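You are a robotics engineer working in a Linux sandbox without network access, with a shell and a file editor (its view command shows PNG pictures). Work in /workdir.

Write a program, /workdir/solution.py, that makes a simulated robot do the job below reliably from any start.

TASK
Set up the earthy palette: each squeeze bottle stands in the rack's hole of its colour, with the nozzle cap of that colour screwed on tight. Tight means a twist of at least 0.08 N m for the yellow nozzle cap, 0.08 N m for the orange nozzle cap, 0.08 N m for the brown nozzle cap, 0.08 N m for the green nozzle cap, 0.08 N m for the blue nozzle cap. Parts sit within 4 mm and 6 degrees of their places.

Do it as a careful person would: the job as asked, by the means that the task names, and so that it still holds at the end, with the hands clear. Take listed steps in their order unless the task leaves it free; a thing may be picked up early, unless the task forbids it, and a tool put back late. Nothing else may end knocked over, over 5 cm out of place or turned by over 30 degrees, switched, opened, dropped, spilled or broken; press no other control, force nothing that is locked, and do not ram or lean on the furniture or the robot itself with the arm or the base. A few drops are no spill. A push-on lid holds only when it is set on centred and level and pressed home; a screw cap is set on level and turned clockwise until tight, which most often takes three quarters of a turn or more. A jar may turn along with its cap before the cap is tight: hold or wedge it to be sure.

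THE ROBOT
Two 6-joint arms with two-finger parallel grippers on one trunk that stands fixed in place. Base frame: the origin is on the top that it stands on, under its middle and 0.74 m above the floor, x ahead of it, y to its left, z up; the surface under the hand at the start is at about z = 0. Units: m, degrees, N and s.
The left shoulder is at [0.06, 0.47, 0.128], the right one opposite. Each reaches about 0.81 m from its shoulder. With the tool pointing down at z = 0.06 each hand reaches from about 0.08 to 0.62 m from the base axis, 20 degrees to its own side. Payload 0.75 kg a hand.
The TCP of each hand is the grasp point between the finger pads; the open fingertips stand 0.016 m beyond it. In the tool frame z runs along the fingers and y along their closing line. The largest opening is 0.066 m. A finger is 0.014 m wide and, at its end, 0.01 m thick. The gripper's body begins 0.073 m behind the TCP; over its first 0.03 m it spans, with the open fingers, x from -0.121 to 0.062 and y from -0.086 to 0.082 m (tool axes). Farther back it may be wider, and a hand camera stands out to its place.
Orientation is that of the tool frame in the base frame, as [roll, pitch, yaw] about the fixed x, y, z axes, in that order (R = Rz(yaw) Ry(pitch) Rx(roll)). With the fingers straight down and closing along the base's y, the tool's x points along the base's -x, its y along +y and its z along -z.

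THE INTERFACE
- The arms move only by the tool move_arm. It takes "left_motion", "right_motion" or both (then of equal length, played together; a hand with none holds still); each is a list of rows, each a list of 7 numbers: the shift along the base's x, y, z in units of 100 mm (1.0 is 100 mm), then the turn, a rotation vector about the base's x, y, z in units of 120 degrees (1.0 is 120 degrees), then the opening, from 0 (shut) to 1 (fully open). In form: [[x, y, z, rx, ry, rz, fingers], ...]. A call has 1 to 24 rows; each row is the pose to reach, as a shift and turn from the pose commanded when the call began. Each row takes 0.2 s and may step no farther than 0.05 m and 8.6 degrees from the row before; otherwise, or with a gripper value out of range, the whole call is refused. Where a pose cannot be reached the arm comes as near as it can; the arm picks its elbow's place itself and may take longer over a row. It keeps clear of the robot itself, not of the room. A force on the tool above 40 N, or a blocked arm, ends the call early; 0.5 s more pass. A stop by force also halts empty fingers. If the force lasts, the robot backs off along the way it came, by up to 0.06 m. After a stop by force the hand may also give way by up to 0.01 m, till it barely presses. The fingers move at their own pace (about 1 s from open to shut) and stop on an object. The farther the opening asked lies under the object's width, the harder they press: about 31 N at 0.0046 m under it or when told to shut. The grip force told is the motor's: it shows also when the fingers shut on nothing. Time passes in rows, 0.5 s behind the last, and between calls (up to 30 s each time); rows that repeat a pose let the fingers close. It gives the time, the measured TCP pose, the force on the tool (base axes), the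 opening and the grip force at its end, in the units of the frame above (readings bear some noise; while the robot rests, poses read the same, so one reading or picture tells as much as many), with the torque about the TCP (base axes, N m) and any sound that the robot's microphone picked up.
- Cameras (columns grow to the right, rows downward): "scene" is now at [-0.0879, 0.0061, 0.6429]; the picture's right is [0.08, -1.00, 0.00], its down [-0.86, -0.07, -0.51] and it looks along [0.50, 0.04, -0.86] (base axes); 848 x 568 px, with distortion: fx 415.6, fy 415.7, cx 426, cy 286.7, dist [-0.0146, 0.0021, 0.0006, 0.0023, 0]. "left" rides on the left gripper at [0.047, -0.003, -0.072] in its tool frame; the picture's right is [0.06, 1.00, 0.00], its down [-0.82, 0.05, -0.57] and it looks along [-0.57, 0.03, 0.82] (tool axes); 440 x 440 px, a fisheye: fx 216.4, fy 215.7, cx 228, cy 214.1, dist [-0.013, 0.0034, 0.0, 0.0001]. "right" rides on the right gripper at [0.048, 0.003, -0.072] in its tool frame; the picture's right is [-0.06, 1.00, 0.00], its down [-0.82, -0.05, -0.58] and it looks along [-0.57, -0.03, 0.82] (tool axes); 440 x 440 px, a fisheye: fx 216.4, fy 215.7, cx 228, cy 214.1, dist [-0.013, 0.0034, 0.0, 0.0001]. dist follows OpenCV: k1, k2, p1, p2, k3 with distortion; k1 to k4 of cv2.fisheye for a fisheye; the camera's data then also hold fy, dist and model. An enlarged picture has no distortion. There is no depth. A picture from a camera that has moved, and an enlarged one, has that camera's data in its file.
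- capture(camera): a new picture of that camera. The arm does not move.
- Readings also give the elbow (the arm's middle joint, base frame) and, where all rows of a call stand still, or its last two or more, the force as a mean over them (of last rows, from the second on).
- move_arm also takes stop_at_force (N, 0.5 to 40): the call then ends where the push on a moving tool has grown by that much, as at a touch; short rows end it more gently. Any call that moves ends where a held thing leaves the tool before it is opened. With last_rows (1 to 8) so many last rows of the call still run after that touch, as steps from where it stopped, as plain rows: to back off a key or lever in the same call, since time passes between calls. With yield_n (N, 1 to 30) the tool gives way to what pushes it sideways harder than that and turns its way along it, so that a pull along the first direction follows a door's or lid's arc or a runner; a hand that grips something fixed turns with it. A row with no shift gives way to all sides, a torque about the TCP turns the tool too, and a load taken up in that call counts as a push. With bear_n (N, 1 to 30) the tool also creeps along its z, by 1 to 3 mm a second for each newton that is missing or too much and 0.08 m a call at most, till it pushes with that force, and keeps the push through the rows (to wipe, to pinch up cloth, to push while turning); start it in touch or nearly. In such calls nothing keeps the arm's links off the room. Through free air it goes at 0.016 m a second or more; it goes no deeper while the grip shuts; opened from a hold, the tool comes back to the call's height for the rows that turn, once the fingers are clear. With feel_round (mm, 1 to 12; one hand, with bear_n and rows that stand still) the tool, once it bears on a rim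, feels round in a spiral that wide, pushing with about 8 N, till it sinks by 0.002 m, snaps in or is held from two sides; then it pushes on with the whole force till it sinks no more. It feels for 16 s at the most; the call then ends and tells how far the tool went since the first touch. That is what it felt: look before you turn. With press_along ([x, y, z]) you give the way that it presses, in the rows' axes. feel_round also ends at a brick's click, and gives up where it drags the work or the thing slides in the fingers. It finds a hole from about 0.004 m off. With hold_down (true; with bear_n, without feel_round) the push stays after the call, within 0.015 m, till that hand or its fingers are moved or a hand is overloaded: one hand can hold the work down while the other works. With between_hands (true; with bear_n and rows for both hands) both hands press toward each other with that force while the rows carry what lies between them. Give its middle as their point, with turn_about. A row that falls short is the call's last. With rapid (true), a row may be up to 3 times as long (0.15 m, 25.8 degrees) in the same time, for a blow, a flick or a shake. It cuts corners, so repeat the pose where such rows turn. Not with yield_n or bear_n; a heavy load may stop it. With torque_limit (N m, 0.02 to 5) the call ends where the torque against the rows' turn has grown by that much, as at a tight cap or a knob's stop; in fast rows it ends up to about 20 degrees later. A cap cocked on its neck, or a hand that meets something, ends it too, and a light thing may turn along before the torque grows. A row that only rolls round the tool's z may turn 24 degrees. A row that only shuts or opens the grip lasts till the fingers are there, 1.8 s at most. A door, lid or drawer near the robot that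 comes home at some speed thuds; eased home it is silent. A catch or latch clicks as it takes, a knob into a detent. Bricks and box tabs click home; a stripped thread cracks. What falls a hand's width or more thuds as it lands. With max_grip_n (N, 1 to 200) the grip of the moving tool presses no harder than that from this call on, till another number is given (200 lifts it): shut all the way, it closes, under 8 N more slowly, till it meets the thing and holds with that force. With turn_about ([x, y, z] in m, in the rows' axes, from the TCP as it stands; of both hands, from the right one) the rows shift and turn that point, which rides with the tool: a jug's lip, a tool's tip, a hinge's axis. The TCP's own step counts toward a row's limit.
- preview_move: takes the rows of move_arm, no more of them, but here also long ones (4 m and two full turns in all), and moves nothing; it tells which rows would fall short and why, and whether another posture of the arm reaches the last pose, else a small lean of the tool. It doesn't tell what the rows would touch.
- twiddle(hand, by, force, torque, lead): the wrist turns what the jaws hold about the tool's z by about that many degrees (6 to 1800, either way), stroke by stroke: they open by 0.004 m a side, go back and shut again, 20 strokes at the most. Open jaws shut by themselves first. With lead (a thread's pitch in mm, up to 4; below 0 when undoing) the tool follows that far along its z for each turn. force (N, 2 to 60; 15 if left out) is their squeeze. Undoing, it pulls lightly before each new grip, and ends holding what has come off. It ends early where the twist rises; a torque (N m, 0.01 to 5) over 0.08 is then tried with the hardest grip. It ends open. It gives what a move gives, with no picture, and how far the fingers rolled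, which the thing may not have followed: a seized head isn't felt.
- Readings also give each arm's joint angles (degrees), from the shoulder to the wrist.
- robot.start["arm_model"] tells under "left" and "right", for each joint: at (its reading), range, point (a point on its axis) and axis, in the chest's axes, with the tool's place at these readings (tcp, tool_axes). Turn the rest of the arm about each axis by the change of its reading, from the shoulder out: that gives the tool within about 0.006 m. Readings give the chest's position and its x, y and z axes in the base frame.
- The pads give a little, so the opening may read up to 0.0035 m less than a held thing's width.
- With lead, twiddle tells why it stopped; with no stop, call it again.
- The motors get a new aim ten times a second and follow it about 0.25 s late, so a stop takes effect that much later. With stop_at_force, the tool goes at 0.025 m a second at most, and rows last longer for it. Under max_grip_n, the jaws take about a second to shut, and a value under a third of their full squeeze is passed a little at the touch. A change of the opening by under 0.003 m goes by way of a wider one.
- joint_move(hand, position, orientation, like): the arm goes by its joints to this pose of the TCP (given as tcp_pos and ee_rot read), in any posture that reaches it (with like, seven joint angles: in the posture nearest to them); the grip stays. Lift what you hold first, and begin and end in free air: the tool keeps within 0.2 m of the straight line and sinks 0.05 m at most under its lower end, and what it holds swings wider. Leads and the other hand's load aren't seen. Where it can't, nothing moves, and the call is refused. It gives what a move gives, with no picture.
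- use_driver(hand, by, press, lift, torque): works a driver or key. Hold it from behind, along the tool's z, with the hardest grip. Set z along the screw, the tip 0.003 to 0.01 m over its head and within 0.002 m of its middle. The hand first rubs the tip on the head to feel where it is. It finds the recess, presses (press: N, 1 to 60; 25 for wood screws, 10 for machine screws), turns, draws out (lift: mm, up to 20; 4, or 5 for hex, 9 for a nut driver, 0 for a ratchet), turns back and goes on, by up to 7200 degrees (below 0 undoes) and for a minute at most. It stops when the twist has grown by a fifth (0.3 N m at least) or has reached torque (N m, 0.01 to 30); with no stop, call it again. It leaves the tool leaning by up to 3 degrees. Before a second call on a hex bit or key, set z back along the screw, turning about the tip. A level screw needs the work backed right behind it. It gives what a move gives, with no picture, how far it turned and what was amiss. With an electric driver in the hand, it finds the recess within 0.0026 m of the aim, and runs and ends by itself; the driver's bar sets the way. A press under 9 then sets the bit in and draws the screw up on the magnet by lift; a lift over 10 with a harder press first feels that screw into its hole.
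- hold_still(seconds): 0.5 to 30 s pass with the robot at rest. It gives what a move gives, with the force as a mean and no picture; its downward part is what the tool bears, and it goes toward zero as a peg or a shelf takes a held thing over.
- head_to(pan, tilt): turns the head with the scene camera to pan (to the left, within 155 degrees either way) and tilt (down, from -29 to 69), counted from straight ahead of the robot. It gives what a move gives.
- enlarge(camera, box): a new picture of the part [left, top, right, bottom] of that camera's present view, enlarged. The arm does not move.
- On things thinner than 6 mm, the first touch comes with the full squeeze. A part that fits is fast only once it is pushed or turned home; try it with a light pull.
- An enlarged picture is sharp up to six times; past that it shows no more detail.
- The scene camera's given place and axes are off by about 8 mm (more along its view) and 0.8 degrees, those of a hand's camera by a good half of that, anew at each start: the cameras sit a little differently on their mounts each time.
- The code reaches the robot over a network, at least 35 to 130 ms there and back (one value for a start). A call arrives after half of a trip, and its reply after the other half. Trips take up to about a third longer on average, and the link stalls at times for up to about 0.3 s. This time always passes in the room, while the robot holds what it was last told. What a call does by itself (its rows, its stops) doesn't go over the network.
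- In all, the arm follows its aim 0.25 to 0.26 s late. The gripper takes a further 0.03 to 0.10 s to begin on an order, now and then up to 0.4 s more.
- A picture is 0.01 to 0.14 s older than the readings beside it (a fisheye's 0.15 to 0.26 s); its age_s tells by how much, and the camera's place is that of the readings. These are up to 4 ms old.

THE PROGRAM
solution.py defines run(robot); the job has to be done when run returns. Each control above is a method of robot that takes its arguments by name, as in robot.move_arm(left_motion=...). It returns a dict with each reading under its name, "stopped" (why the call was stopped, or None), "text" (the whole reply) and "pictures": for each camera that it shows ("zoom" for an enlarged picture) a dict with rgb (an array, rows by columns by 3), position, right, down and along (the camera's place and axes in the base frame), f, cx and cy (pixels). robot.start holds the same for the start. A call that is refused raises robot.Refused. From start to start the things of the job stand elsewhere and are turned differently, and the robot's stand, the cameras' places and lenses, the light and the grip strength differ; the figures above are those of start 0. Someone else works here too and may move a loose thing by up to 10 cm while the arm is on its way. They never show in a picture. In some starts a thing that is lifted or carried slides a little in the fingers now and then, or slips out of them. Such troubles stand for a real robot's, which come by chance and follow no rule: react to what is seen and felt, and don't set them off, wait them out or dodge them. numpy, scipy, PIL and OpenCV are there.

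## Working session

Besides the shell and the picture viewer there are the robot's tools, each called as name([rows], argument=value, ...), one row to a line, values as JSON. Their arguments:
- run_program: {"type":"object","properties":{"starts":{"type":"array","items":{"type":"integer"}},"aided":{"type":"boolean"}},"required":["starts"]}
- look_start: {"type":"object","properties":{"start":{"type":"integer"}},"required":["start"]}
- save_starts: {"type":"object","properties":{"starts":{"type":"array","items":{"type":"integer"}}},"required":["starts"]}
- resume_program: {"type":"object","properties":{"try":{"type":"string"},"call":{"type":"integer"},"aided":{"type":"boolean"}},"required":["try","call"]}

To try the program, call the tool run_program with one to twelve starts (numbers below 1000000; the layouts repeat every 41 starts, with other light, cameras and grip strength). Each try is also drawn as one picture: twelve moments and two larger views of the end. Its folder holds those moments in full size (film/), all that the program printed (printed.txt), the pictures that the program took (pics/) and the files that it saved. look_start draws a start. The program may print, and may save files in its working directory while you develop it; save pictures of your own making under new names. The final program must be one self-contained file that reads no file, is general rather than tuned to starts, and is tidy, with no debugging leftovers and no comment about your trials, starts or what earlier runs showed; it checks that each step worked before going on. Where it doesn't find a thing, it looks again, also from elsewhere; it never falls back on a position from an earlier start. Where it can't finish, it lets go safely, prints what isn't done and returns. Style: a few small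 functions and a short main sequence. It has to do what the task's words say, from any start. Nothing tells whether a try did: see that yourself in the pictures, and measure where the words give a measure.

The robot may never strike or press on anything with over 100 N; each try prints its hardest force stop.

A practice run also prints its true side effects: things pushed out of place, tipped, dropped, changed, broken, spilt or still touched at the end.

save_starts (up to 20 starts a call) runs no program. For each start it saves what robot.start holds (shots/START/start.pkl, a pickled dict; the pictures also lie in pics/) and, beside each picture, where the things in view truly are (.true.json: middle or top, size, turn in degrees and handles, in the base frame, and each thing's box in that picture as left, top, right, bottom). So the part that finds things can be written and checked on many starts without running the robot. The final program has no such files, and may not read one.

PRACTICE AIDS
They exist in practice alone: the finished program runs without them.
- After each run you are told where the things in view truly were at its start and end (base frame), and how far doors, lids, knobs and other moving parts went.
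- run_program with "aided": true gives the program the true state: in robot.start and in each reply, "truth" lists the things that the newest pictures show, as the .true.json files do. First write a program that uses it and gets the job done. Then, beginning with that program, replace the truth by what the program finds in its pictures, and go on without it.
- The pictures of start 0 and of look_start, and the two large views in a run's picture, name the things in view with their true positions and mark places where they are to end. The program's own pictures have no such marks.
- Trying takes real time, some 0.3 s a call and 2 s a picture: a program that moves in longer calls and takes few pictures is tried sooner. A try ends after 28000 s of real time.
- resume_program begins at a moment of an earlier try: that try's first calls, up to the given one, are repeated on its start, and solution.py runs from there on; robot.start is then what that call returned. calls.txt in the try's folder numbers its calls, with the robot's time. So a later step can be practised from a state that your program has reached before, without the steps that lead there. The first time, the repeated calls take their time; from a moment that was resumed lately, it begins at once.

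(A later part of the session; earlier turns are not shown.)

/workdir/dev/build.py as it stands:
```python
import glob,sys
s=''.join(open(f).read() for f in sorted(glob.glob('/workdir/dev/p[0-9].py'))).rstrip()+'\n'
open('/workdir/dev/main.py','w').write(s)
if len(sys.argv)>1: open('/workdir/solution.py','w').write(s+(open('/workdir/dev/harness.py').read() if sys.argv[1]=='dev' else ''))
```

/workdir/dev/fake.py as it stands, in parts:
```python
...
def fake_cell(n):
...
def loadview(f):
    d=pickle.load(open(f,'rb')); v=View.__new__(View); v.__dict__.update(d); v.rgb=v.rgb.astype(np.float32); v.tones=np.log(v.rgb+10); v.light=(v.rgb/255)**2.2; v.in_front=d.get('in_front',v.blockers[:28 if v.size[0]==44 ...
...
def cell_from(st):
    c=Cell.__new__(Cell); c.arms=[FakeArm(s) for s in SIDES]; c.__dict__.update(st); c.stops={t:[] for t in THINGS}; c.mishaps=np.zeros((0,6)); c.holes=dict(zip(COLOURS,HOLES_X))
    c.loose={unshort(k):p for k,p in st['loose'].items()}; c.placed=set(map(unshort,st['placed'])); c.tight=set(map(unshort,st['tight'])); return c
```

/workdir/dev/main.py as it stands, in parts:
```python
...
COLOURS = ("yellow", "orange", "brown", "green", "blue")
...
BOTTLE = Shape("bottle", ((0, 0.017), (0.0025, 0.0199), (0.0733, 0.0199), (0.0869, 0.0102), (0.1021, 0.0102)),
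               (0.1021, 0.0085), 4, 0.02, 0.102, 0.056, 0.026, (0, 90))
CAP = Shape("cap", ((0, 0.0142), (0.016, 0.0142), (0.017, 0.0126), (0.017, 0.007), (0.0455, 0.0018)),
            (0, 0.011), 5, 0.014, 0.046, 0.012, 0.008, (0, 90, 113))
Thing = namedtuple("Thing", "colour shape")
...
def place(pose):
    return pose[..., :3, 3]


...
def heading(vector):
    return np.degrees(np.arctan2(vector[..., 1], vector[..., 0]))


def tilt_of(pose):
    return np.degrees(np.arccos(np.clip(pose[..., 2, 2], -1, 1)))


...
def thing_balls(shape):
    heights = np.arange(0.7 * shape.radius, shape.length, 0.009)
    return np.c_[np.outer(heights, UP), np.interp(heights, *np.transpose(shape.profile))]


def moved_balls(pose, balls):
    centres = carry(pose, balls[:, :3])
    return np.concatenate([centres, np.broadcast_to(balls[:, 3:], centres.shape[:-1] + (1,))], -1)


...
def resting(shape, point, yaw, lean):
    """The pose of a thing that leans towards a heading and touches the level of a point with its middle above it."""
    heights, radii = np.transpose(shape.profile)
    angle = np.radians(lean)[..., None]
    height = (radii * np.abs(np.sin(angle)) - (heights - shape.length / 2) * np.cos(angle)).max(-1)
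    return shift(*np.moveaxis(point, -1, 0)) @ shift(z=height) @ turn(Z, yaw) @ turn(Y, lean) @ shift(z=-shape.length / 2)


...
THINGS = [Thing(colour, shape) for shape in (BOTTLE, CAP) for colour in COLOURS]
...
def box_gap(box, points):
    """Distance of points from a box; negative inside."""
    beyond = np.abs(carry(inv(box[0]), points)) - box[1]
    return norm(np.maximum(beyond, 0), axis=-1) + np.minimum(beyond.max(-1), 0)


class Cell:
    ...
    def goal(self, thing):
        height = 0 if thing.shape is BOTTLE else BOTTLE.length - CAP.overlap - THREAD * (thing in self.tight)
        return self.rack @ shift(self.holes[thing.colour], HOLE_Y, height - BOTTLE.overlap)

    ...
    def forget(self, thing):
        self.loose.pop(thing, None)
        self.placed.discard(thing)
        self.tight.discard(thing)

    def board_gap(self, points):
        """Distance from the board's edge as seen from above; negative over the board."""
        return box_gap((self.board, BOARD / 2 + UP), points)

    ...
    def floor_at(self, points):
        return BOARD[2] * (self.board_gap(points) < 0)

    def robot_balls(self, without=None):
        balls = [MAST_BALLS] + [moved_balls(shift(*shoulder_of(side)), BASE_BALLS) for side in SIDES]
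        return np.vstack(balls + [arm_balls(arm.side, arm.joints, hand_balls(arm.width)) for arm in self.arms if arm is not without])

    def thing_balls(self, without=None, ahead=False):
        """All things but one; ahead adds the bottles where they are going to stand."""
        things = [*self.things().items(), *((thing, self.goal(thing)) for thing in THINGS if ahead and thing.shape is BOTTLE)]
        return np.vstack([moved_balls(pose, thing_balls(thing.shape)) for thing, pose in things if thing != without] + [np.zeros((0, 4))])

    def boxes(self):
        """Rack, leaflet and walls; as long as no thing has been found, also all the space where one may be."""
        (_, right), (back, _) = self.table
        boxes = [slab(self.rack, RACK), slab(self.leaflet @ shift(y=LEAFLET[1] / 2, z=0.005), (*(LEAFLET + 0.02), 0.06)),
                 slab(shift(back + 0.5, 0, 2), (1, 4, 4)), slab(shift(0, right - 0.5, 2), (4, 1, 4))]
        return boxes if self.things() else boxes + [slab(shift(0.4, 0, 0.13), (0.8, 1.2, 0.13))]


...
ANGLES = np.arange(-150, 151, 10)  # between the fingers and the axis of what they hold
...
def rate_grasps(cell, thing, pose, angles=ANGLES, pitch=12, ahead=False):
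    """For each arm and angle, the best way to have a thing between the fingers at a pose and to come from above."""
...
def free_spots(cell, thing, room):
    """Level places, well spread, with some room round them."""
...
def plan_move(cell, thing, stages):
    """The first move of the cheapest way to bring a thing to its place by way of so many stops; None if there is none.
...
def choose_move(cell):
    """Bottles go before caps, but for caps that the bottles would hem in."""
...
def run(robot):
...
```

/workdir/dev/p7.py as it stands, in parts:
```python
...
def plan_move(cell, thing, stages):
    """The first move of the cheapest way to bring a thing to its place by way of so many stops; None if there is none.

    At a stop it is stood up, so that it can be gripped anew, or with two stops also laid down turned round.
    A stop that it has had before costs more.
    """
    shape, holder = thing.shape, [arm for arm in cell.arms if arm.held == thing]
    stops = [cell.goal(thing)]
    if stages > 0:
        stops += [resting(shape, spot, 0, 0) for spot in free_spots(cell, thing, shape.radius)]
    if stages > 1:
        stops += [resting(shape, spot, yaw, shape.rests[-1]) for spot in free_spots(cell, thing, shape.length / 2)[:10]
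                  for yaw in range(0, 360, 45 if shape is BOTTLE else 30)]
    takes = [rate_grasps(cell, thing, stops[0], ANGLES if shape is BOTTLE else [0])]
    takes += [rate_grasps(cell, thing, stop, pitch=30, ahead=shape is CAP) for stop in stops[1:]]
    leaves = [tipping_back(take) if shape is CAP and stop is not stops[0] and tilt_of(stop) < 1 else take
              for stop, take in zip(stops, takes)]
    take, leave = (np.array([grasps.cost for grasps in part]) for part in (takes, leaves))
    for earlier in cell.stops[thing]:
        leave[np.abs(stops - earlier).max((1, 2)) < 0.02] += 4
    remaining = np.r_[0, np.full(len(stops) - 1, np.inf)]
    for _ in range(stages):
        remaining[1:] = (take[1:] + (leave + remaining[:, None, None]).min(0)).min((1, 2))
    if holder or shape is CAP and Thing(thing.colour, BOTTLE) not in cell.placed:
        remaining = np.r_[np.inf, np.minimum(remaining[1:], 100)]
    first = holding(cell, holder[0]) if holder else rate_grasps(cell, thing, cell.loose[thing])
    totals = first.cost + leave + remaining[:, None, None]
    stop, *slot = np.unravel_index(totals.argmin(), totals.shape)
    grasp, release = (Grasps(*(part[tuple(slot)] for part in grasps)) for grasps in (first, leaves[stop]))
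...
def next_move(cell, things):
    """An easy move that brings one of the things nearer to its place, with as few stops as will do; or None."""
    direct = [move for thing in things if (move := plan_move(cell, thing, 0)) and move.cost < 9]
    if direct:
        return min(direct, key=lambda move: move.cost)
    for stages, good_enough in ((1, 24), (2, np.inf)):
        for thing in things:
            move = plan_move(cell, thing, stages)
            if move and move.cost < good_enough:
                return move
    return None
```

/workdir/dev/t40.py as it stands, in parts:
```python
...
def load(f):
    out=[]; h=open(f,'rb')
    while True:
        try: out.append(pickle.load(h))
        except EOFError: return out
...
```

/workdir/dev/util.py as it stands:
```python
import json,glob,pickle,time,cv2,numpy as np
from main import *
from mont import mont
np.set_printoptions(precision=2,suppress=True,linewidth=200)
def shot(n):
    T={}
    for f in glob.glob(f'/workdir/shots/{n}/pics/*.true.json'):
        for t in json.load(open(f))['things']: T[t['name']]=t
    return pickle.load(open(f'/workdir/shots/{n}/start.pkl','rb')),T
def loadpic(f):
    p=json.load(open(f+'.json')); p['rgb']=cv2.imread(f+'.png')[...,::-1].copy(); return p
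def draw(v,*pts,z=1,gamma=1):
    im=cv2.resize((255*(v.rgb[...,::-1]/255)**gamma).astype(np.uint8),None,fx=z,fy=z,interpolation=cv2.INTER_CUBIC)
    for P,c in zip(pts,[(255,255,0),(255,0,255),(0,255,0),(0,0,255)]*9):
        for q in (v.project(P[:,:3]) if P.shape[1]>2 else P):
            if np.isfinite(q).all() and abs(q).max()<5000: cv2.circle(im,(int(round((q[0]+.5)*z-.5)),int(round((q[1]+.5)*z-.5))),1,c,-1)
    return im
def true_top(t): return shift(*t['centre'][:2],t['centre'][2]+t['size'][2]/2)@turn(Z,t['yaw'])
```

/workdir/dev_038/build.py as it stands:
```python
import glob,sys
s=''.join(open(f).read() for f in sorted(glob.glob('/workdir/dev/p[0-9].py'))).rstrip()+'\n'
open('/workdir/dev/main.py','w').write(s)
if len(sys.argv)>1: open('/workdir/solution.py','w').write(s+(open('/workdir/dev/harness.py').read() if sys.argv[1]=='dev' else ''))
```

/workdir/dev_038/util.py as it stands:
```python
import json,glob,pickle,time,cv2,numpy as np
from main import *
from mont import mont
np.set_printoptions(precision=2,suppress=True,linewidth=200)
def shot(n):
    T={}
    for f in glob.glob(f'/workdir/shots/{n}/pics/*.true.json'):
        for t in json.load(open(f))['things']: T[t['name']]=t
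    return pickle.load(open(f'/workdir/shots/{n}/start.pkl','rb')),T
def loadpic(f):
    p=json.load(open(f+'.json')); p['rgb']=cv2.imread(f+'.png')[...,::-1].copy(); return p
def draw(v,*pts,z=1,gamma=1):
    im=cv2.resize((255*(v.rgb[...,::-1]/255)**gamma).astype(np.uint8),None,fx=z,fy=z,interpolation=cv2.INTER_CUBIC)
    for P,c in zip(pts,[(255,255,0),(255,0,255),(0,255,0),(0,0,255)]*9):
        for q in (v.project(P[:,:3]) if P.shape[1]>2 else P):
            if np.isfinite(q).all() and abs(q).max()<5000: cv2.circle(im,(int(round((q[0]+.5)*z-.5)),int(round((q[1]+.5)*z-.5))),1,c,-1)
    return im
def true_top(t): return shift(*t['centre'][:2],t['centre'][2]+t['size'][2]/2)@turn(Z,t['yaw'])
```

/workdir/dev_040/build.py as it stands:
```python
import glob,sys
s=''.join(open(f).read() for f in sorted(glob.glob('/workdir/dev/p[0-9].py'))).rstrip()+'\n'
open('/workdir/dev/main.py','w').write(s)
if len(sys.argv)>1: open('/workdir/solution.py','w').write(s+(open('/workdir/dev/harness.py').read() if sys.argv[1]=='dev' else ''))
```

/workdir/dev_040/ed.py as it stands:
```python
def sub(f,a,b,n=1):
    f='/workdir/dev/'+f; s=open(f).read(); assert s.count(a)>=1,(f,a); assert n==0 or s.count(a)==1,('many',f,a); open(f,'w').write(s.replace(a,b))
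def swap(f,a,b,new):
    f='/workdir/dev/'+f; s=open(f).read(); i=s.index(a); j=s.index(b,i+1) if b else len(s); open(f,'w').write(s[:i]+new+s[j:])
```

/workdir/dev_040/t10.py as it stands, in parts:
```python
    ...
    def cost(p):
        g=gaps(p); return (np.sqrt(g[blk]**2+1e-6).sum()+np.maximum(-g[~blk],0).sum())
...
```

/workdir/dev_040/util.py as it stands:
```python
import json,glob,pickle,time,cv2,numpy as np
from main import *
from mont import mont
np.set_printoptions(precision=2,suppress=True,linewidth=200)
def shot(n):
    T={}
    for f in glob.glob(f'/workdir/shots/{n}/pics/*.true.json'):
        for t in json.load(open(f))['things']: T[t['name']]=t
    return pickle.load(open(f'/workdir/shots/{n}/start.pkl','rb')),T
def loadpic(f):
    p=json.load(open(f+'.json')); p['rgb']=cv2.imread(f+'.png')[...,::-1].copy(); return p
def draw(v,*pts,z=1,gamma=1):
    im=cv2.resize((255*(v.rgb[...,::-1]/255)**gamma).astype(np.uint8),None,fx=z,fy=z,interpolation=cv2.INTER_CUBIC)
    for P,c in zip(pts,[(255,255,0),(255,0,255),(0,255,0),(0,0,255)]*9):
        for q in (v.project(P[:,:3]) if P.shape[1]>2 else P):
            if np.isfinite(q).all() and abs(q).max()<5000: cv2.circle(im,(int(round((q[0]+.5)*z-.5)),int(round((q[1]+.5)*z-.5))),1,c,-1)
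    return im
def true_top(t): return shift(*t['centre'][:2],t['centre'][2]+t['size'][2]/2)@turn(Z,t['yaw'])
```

```bash
cd /workdir/dev; cat > t42.py <<'EOF'
from fake import *
import sys
v=loadview('/workdir/runs/043_start131/v056.pkl'); c=cell_from(v.cell); c.tight|={t for t in c.placed if t.shape is CAP}
pickle.dump(v.cell,open('c131.pkl','wb'))
print(c.table, place(c.board), [(t.colour,place(p),heading(p[:3,2]),tilt_of(p)) for t,p in c.loose.items()])
for t in c.loose:
    g=rate_grasps(c,t,c.loose[t]); print(t.colour,'first',{(s,int(a)):round(k,1) for s in (0,1) for a,k in zip(ANGLES,g.cost[s]) if np.isfinite(k)})
    g=rate_grasps(c,t,c.goal(t),[0]); print('  goal',{(s,int(a)):round(k,1) for s in (0,1) for a,k in zip(ANGLES,g.cost[s]) if np.isfinite(k)})
    print('  spots',np.array(free_spots(c,t,CAP.radius))[:,:2].round(3).tolist())
    print('  lspots',np.array(free_spots(c,t,CAP.length/2))[:10,:2].round(3).tolist())
    for st in (1,2):
        m=plan_move(c,t,st); print('  ',st,m and (m.cost,place(m.target),tilt_of(m.target)))
EOF
OMP_NUM_THREADS=1 python t42.py
```

```text
[[ 0.03 -0.59]
 [ 0.71  0.66]] [0.36 0.04 0.01] [('yellow', array([ 0.26, -0.36,  0.02]), np.float64(-92.1770595199833), np.float64(112.6828485430696)), ('brown', array([ 0.17, -0.29,  0.02]), np.float64(-175.33951809646865), np.float64(112.82575490579079))]
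yellow first {(1, -150): np.float64(2.5), (1, -140): np.float64(2.1), (1, -130): np.float64(1.7), (1, -120): np.float64(1.5), (1, -110): np.float64(1.4), (1, -100): np.float64(1.5), (1, -90): np.float64(2.8), (1, -80): np.float64(4.5), (1, 70): np.float64(5.2), (1, 80): np.float64(4.7), (1, 90): np.float64(2.0), (1, 100): np.float64(1.4), (1, 110): np.float64(1.2), (1, 120): np.float64(1.2), (1, 130): np.float64(1.2), (1, 140): np.float64(1.4)}
  goal {(1, 0): np.float64(1.1)}
  spots [[0.13, 0.0], [0.475, 0.0], [0.415, -0.015], [0.16, 0.045], [0.46, -0.06], [0.1, 0.06], [0.37, -0.06], [0.1, -0.045], [0.235, 0.105], [0.49, 0.06], [0.325, -0.12], [0.1, -0.12], [0.415, -0.12], [0.16, 0.12], [0.475, 0.15], [0.295, 0.165], [0.265, -0.18], [0.16, -0.18], [0.475, -0.18], [0.1, 0.18], [0.37, -0.195], [0.37, 0.225], [0.235, 0.24], [0.475, 0.255], [0.235, -0.285], [0.445, -0.285], [0.115, 0.285], [0.34, -0.3], [0.1, -0.255], [0.31, 0.33], [0.49, 0.375], [0.52, -0.39], [0.25, -0.42]]
  lspots [[0.445, 0.0], [0.13, 0.015], [0.415, -0.045], [0.115, 0.075], [0.475, -0.045], [0.37, -0.09], [0.475, 0.045], [0.445, -0.105], [0.1, -0.045], [0.1, -0.135]]
   1 None
   2 None
brown first {(1, -150): np.float64(2.5), (1, -140): np.float64(2.1), (1, -130): np.float64(1.8), (1, -120): np.float64(3.4), (1, -110): np.float64(6.3), (1, -80): np.float64(10.0), (1, 70): np.float64(15.8), (1, 80): np.float64(10.3), (1, 110): np.float64(6.2), (1, 120): np.float64(3.1), (1, 130): np.float64(1.3), (1, 140): np.float64(1.5)}
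  goal {(0, 0): np.float64(3.1), (1, 0): np.float64(13.4)}
  spots [[0.13, 0.0], [0.475, 0.0], [0.415, -0.015], [0.175, 0.045], [0.475, -0.06], [0.115, 0.06], [0.37, -0.06], [0.1, -0.045], [0.235, 0.105], [0.49, 0.06], [0.43, -0.12], [0.1, -0.12], [0.325, -0.12], [0.16, 0.12], [0.475, 0.15], [0.295, 0.165], [0.265, -0.18], [0.16, -0.18], [0.1, 0.18], [0.475, -0.195], [0.37, -0.195], [0.37, 0.225], [0.235, 0.24], [0.1, -0.255], [0.475, 0.255], [0.25, -0.285], [0.1, 0.285], [0.37, -0.3], [0.31, 0.33], [0.475, -0.36], [0.46, 0.375], [0.31, -0.42], [0.16, -0.36]]
  lspots [[0.46, 0.0], [0.13, 0.015], [0.415, -0.03], [0.46, -0.075], [0.1, 0.075], [0.37, -0.075], [0.16, 0.105], [0.1, -0.045], [0.415, -0.135], [0.325, -0.135]]
   1 None
   2 None
```

```bash
cd /workdir/dev; cat > e9.py <<'EOF'
from ed import *
sub('p7.py','''        stops += [resting(shape, spot, yaw, shape.rests[-1]) for spot in free_spots(cell, thing, shape.length / 2)[:10]
                  for yaw in range(0, 360, 45 if shape is BOTTLE else 30)]
''','''        leans, pitch = (shape.rests[-1:], 45) if stages == 2 else (shape.rests[1:], 30)
        stops += [resting(shape, spot, yaw, lean) for spot in free_spots(cell, thing, shape.length / 2)
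                  for yaw in range(0, 360, pitch) for lean in leans]
''')
sub('p7.py','''    At a stop it is stood up, so that it can be gripped anew, or with two stops also laid down turned round.
    A stop that it has had before costs more.
''','''    At a stop it is stood up, so that it can be gripped anew. With two stops it may also be laid down turned round,
    with three even where it may tip over. A stop that it has had before costs more.
''')
sub('p7.py','((1, 24), (2, np.inf))','((1, 24), (2, 50), (3, np.inf))')
EOF
python e9.py; python build.py; cat > t42.py <<'EOF'
from fake import *
c=cell_from(pickle.load(open('c131.pkl','rb'))); c.tight|={t for t in c.placed if t.shape is CAP}
for t in c.loose:
    for st in (1,2,3):
        t0=time.time(); m=plan_move(c,t,st); print(t.colour,st,m and (m.cost,place(m.target),tilt_of(m.target)),'%.0fs'%(time.time()-t0),flush=True)
EOF
OMP_NUM_THREADS=1 python t42.py; OMP_NUM_THREADS=1 python - <<'EOF'
import sys; sys.path.insert(0,'/workdir/dev')
from fake import *
import cProfile,pstats
c=cell_from(pickle.load(open('/workdir/dev/c131.pkl','rb')))
t=list(c.loose)[0]
cProfile.run('plan_move(c,t,2)','/tmp/p.out'); pstats.Stats('/tmp/p.out').sort_stats('tottime').print_stats(10)
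EOF
```

```text
yellow 1 None 5s
yellow 2 (np.float64(12.261899230157272), array([ 0.32, -0.23,  0.03]), np.float64(113.0)) 11s
yellow 3 (np.float64(9.44857071113983), array([ 0.39, -0.16,  0.03]), np.float64(90.0)) 25s
brown 1 None 6s
brown 2 (np.float64(28.70514400547232), array([ 0.45, -0.2 ,  0.03]), np.float64(113.0)) 15s
brown 3 (np.float64(14.476460621820962), array([0.15, 0.09, 0.02]), np.float64(113.0)) 27s
Mon Dec 21 23:37:29 2026    /tmp/p.out

         2470100 function calls in 12.625 seconds

   Ordered by: internal time
   List reduced from 195 to 10 due to restriction <10>

   ncalls  tottime  percall  cumtime  percall filename:lineno(function)
    46130    3.013    0.000    3.013    0.000 {built-in method scipy.spatial._distance_pybind.cdist_euclidean}
    68241    2.013    0.000    2.013    0.000 {method 'reduce' of 'numpy.ufunc' objects}
      717    1.301    0.002    9.322    0.013 /workdir/dev/main.py:982(clearance)
    13122    0.539    0.000    0.555    0.000 /workdir/dev/main.py:79(carry)
     1004    0.418    0.000    0.843    0.001 /workdir/dev/main.py:131(joints_for)
    14078    0.403    0.000    0.494    0.000 /workdir/dev/main.py:54(turn)
     3597    0.311    0.000    1.983    0.001 /workdir/dev/main.py:681(box_gap)
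    24502    0.274    0.000    0.986    0.000 /workdir/dev/main.py:47(shift)
```

```bash
cd /workdir/dev; cat > e10.py <<'EOF'
from ed import *
sub('p7.py','''    for earlier in cell.stops[thing]:
        leave[np.abs(stops - earlier).max((1, 2)) < 0.02] += 4
''','''    leave[(tilt_of(np.array(stops)) > 1) & (tilt_of(np.array(stops)) < shape.rests[-1] - 1)] += 6
    for earlier in cell.stops[thing]:
        leave[np.abs(stops - earlier).max((1, 2)) < 0.02] += 4
''')
sub('p7.py','''    with three even where it may tip over. A stop that it has had before costs more.
''','''    with three even so that it may tip over. That costs more, and so does a stop that it has had before.
''')
sub('p7.py','(2, 50)','(2, 27)')
EOF
python e10.py; python build.py; cat > t43.py <<'EOF'
from fake import *
import sys
rng=np.random.default_rng(int(sys.argv[1])); t00=time.time()
while time.time()-t00<float(sys.argv[2]):
    n=int(rng.integers(30)); c,T,st=fake_cell(n)
    shape=CAP if rng.random()<.7 else BOTTLE; th=Thing(COLOURS[rng.integers(5)],shape)
    c.placed={t for t in THINGS if t.shape is BOTTLE and t!=th}|{t for t in THINGS if shape is CAP and t.shape is CAP and t!=th and rng.random()<.5}
    src=np.array(T[f"{th.colour} {'squeeze bottle' if shape is BOTTLE else 'nozzle cap'}"]['centre'])
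    for _ in range(100):
        p=src+np.r_[rng.uniform(-.06,.06,2),0]; p[2]=c.floor_at(p); lean=shape.rests[-1] if rng.random()<.8 else shape.rests[0]
        P=resting(shape,p,rng.uniform(0,360),lean); B=moved_balls(P,thing_balls(shape)); O=np.vstack([c.robot_balls(),c.thing_balls()])
        bg=c.board_gap(B[:,:3])
        if (cdist(B[:,:3],O[:,:3])-O[:,3]-B[:,3:]).min()>.005 and min((box_gap(b,B[:,:3])-B[:,3]).min() for b in c.boxes())>.003 and ((bg>B[:,3]).all() or (bg<0).all()): break
    c.loose[th]=P; out=[]; t0=time.time()
    for it in range(6):
        m=choose_move(c)
        if not m: break
        out.append('%s%s:%.0f'%(m.arm.side[0],'H' if m.final else '%.0f'%tilt_of(m.target),m.cost))
        c.forget(th)
        if m.final: c.placed.add(th)
        else: c.loose[th]=m.target; c.stops[th].append(m.target)
    print(n,th.colour[:2],shape.name,p.round(3).tolist(),lean,'yaw %.0f'%heading(P[:3,2]),'bgap %.0f'%(1000*(bg-B[:,3]).min()),' '.join(out),'LEFT' if c.loose else '','%.0fs'%(time.time()-t0),flush=True)
EOF
export OMP_NUM_THREADS=1; (python t43.py 1 500 > s1.out 2>&1 & python t43.py 2 500 > s2.out 2>&1; wait); cat s1.out s2.out
```

```text
/workdir/dev/t43.py:10: DeprecationWarning: Conversion of an array with ndim > 0 to a scalar is deprecated, and will error in future. Ensure you extract a single element from your array before performing this operation. (Deprecated NumPy 1.25.)
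  p=src+np.r_[rng.uniform(-.06,.06,2),0]; p[2]=c.floor_at(p); lean=shape.rests[-1] if rng.random()<.8 else shape.rests[0]
14 br bottle [0.422, 0.246, 0.014] 90 yaw 152 bgap -140 l90:9 lH:8  15s
8 bl cap [0.409, -0.275, 0.014] 113 yaw 163 bgap -58 r113:16 r0:14 lH:2  23s
29 ye cap [0.429, -0.071, 0.014] 0 yaw 0 bgap -90 rH:3  0s
8 br cap [0.167, -0.249, 0.0] 113 yaw -30 bgap 12 r113:18 r0:15 lH:3  27s
12 ye cap [0.249, -0.154, 0.014] 0 yaw 0 bgap -78 r0:5 lH:2  11s
20 br bottle [0.12, -0.025, 0.014] 90 yaw -77 bgap -39 rH:8  1s
26 ye bottle [0.228, 0.352, 0.014] 0 yaw 0 bgap -67 lH:8  1s
25 bl cap [0.207, -0.277, 0.014] 113 yaw -130 bgap -68 r113:15 l0:12 lH:2  18s
25 bl bottle [0.15, 0.209, 0.014] 90 yaw -29 bgap -94 lH:6  0s
28 bl bottle [0.447, 0.056, 0.014] 90 yaw 76 bgap -46 lH:8  0s
26 bl cap [0.341, -0.27, 0.014] 113 yaw 2 bgap -40 r113:12 r0:10 lH:2  22s
19 or cap [0.442, -0.285, 0.014] 0 yaw 0 bgap -35 r0:4 lH:2  6s
2 bl cap [0.233, -0.139, 0.014] 113 yaw 152 bgap -66 r0:10 lH:2  6s
14 gr cap [0.406, -0.388, 0.0] 113 yaw 73 bgap 44 r113:13 r0:11 lH:2  25s
12 or cap [0.348, -0.311, 0.014] 113 yaw -30 bgap -90 r113:13 r0:11 lH:3  30s
29 gr cap [0.468, -0.295, 0.014] 113 yaw -83 bgap -52 r0:10 lH:2  8s
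23 br cap [0.398, -0.044, 0.014] 113 yaw 141 bgap -116 r113:17 r0:13 rH:5  26s
28 or bottle [0.102, 0.256, 0.0] 90 yaw -110 bgap 21 lH:8  0s
18 br cap [0.337, -0.32, 0.014] 113 yaw 137 bgap -93 r113:12 r0:10 rH:2  26s
10 or cap [0.378, -0.358, 0.014] 113 yaw -34 bgap -35 r0:18 lH:6  7s
11 ye cap [0.608, -0.335, 0.0] 113 yaw -86 bgap 79 r113:14 r0:10 lH:3  27s
11 ye cap [0.578, -0.364, 0.0] 113 yaw -142 bgap 46 r113:13 r0:10 lH:3  31s
8 bl bottle [0.239, 0.336, 0.014] 90 yaw 90 bgap -61 lH:5  0s
16 ye bottle [0.378, 0.147, 0.014] 90 yaw -155 bgap -132 rH:6  1s
17 ye bottle [0.232, 0.333, 0.014] 90 yaw -56 bgap -82 lH:5  0s
11 bl cap [0.235, -0.256, 0.014] 113 yaw 35 bgap -50 r113:13 r0:10 rH:2  30s
24 gr cap [0.443, -0.109, 0.014] 113 yaw 29 bgap -83 r113:16 r0:11 rH:3  28s
5 or cap [0.346, -0.264, 0.014] 113 yaw 30 bgap -81 r113:15 l0:13 lH:2  18s
26 bl cap [0.334, -0.217, 0.014] 113 yaw -69 bgap -104 r0:14 lH:2  5s
26 gr bottle [0.241, 0.271, 0.014] 90 yaw 9 bgap -115 l0:17 lH:2  4s
13 ye bottle [0.312, 0.258, 0.014] 90 yaw -162 bgap -135 lH:4  0s
14 br cap [0.388, -0.435, 0.0] 113 yaw -158 bgap 94 r113:12 r0:10 lH:2  23s
17 gr cap [0.463, -0.407, 0.0] 113 yaw 50 bgap 20 r113:12 r0:10 rH:2  22s
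20 bl cap [0.068, -0.225, 0.0] 113 yaw -153 bgap 12 r113:14 r0:10 rH:2  21s
9 bl cap [0.188, 0.012, 0.014] 113 yaw -134 bgap -68 r0:14 rH:2  7s
12 ye cap [0.204, -0.092, 0.014] 113 yaw -31 bgap -39 r113:12 r0:10 lH:2  25s
8 br cap [0.152, -0.338, 0.0] 0 yaw 0 bgap 35 r0:8 lH:3  6s
/workdir/dev/t43.py:10: DeprecationWarning: Conversion of an array with ndim > 0 to a scalar is deprecated, and will error in future. Ensure you extract a single element from your array before performing this operation. (Deprecated NumPy 1.25.)
  p=src+np.r_[rng.uniform(-.06,.06,2),0]; p[2]=c.floor_at(p); lean=shape.rests[-1] if rng.random()<.8 else shape.rests[0]
25 or cap [0.366, -0.351, 0.0] 113 yaw -123 bgap 5 r113:29 r0:23 rH:14  45s
9 br cap [0.23, -0.192, 0.014] 113 yaw 67 bgap -94 r113:19 r0:17 rH:8  31s
9 or cap [0.418, -0.017, 0.014] 113 yaw 38 bgap -60 r113:14 r0:11 lH:2  25s
28 or bottle [0.117, 0.21, 0.0] 0 yaw 0 bgap 19 lH:8  1s
14 bl cap [0.314, -0.405, 0.0] 113 yaw 14 bgap 71 r113:25 r0:23 lH:14  26s
15 gr cap [0.173, -0.172, 0.014] 113 yaw 71 bgap -40 r113:12 r0:10 rH:2  22s
29 ye cap [0.383, -0.135, 0.014] 113 yaw -137 bgap -139 r113:17 r0:10 rH:2  30s
18 br bottle [0.449, 0.443, 0.0] 90 yaw -178 bgap 82 l0:8 rH:2  7s
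16 bl cap [0.186, -0.224, 0.014] 113 yaw 107 bgap -53 r113:15 r0:13 lH:2  24s
14 ye bottle [0.447, 0.54, 0.0] 90 yaw 75 bgap 67 lH:5  0s
29 br bottle [0.145, 0.129, 0.0] 90 yaw -119 bgap 12 rH:8  0s
29 bl bottle [0.321, 0.497, 0.0] 0 yaw 0 bgap 87 lH:2  0s
17 gr cap [0.561, -0.346, 0.0] 113 yaw 69 bgap 78 r113:13 r0:10 rH:2  22s
14 br cap [0.313, -0.411, 0.0] 113 yaw -65 bgap 63 r113:13 r0:10 lH:2  31s
16 ye bottle [0.449, 0.208, 0.014] 0 yaw 0 bgap -30 lH:3  1s
26 ye cap [0.265, -0.148, 0.014] 113 yaw 152 bgap -116 r113:23 r0:20 rH:12  35s
13 or cap [0.12, -0.134, 0.0] 113 yaw -42 bgap 17 r113:13 r0:11 lH:2  29s
24 ye cap [0.383, -0.333, 0.014] 0 yaw 0 bgap -47 r0:4 lH:2  8s
8 gr cap [0.533, -0.269, 0.0] 113 yaw 171 bgap 2 r113:17 r0:14 lH:2  27s
14 ye bottle [0.412, 0.459, 0.0] 0 yaw 0 bgap 21 lH:2  0s
2 gr bottle [0.432, 0.273, 0.014] 0 yaw 0 bgap -80 lH:2  0s
4 ye cap [0.358, -0.472, 0.0] 113 yaw 157 bgap 78 r113:13 r0:10 rH:2  22s
12 or cap [0.258, -0.327, 0.014] 113 yaw 88 bgap -73 r113:13 r0:11 lH:3  24s
16 br cap [0.31, -0.309, 0.014] 113 yaw 57 bgap -50 r113:15 r0:13 lH:2  20s
29 or cap [0.163, -0.156, 0.0] 113 yaw 65 bgap 21 r113:15 r0:10 rH:2  29s
29 gr cap [0.413, -0.326, 0.014] 113 yaw 158 bgap -34 r113:12 r0:10 lH:2  29s
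9 or bottle [0.334, 0.263, 0.014] 90 yaw 155 bgap -123 l0:7 lH:2  5s
0 br bottle [0.498, 0.375, 0.0] 90 yaw 112 bgap 25 lH:8  1s
10 gr cap [0.173, -0.297, 0.014] 113 yaw 141 bgap -82 r0:23 rH:2  5s
21 gr cap [0.424, -0.327, 0.014] 113 yaw -100 bgap -53 r0:11 lH:3  6s
```

```bash
cd /workdir/dev; python build.py dev
```

```text
(no output)
```

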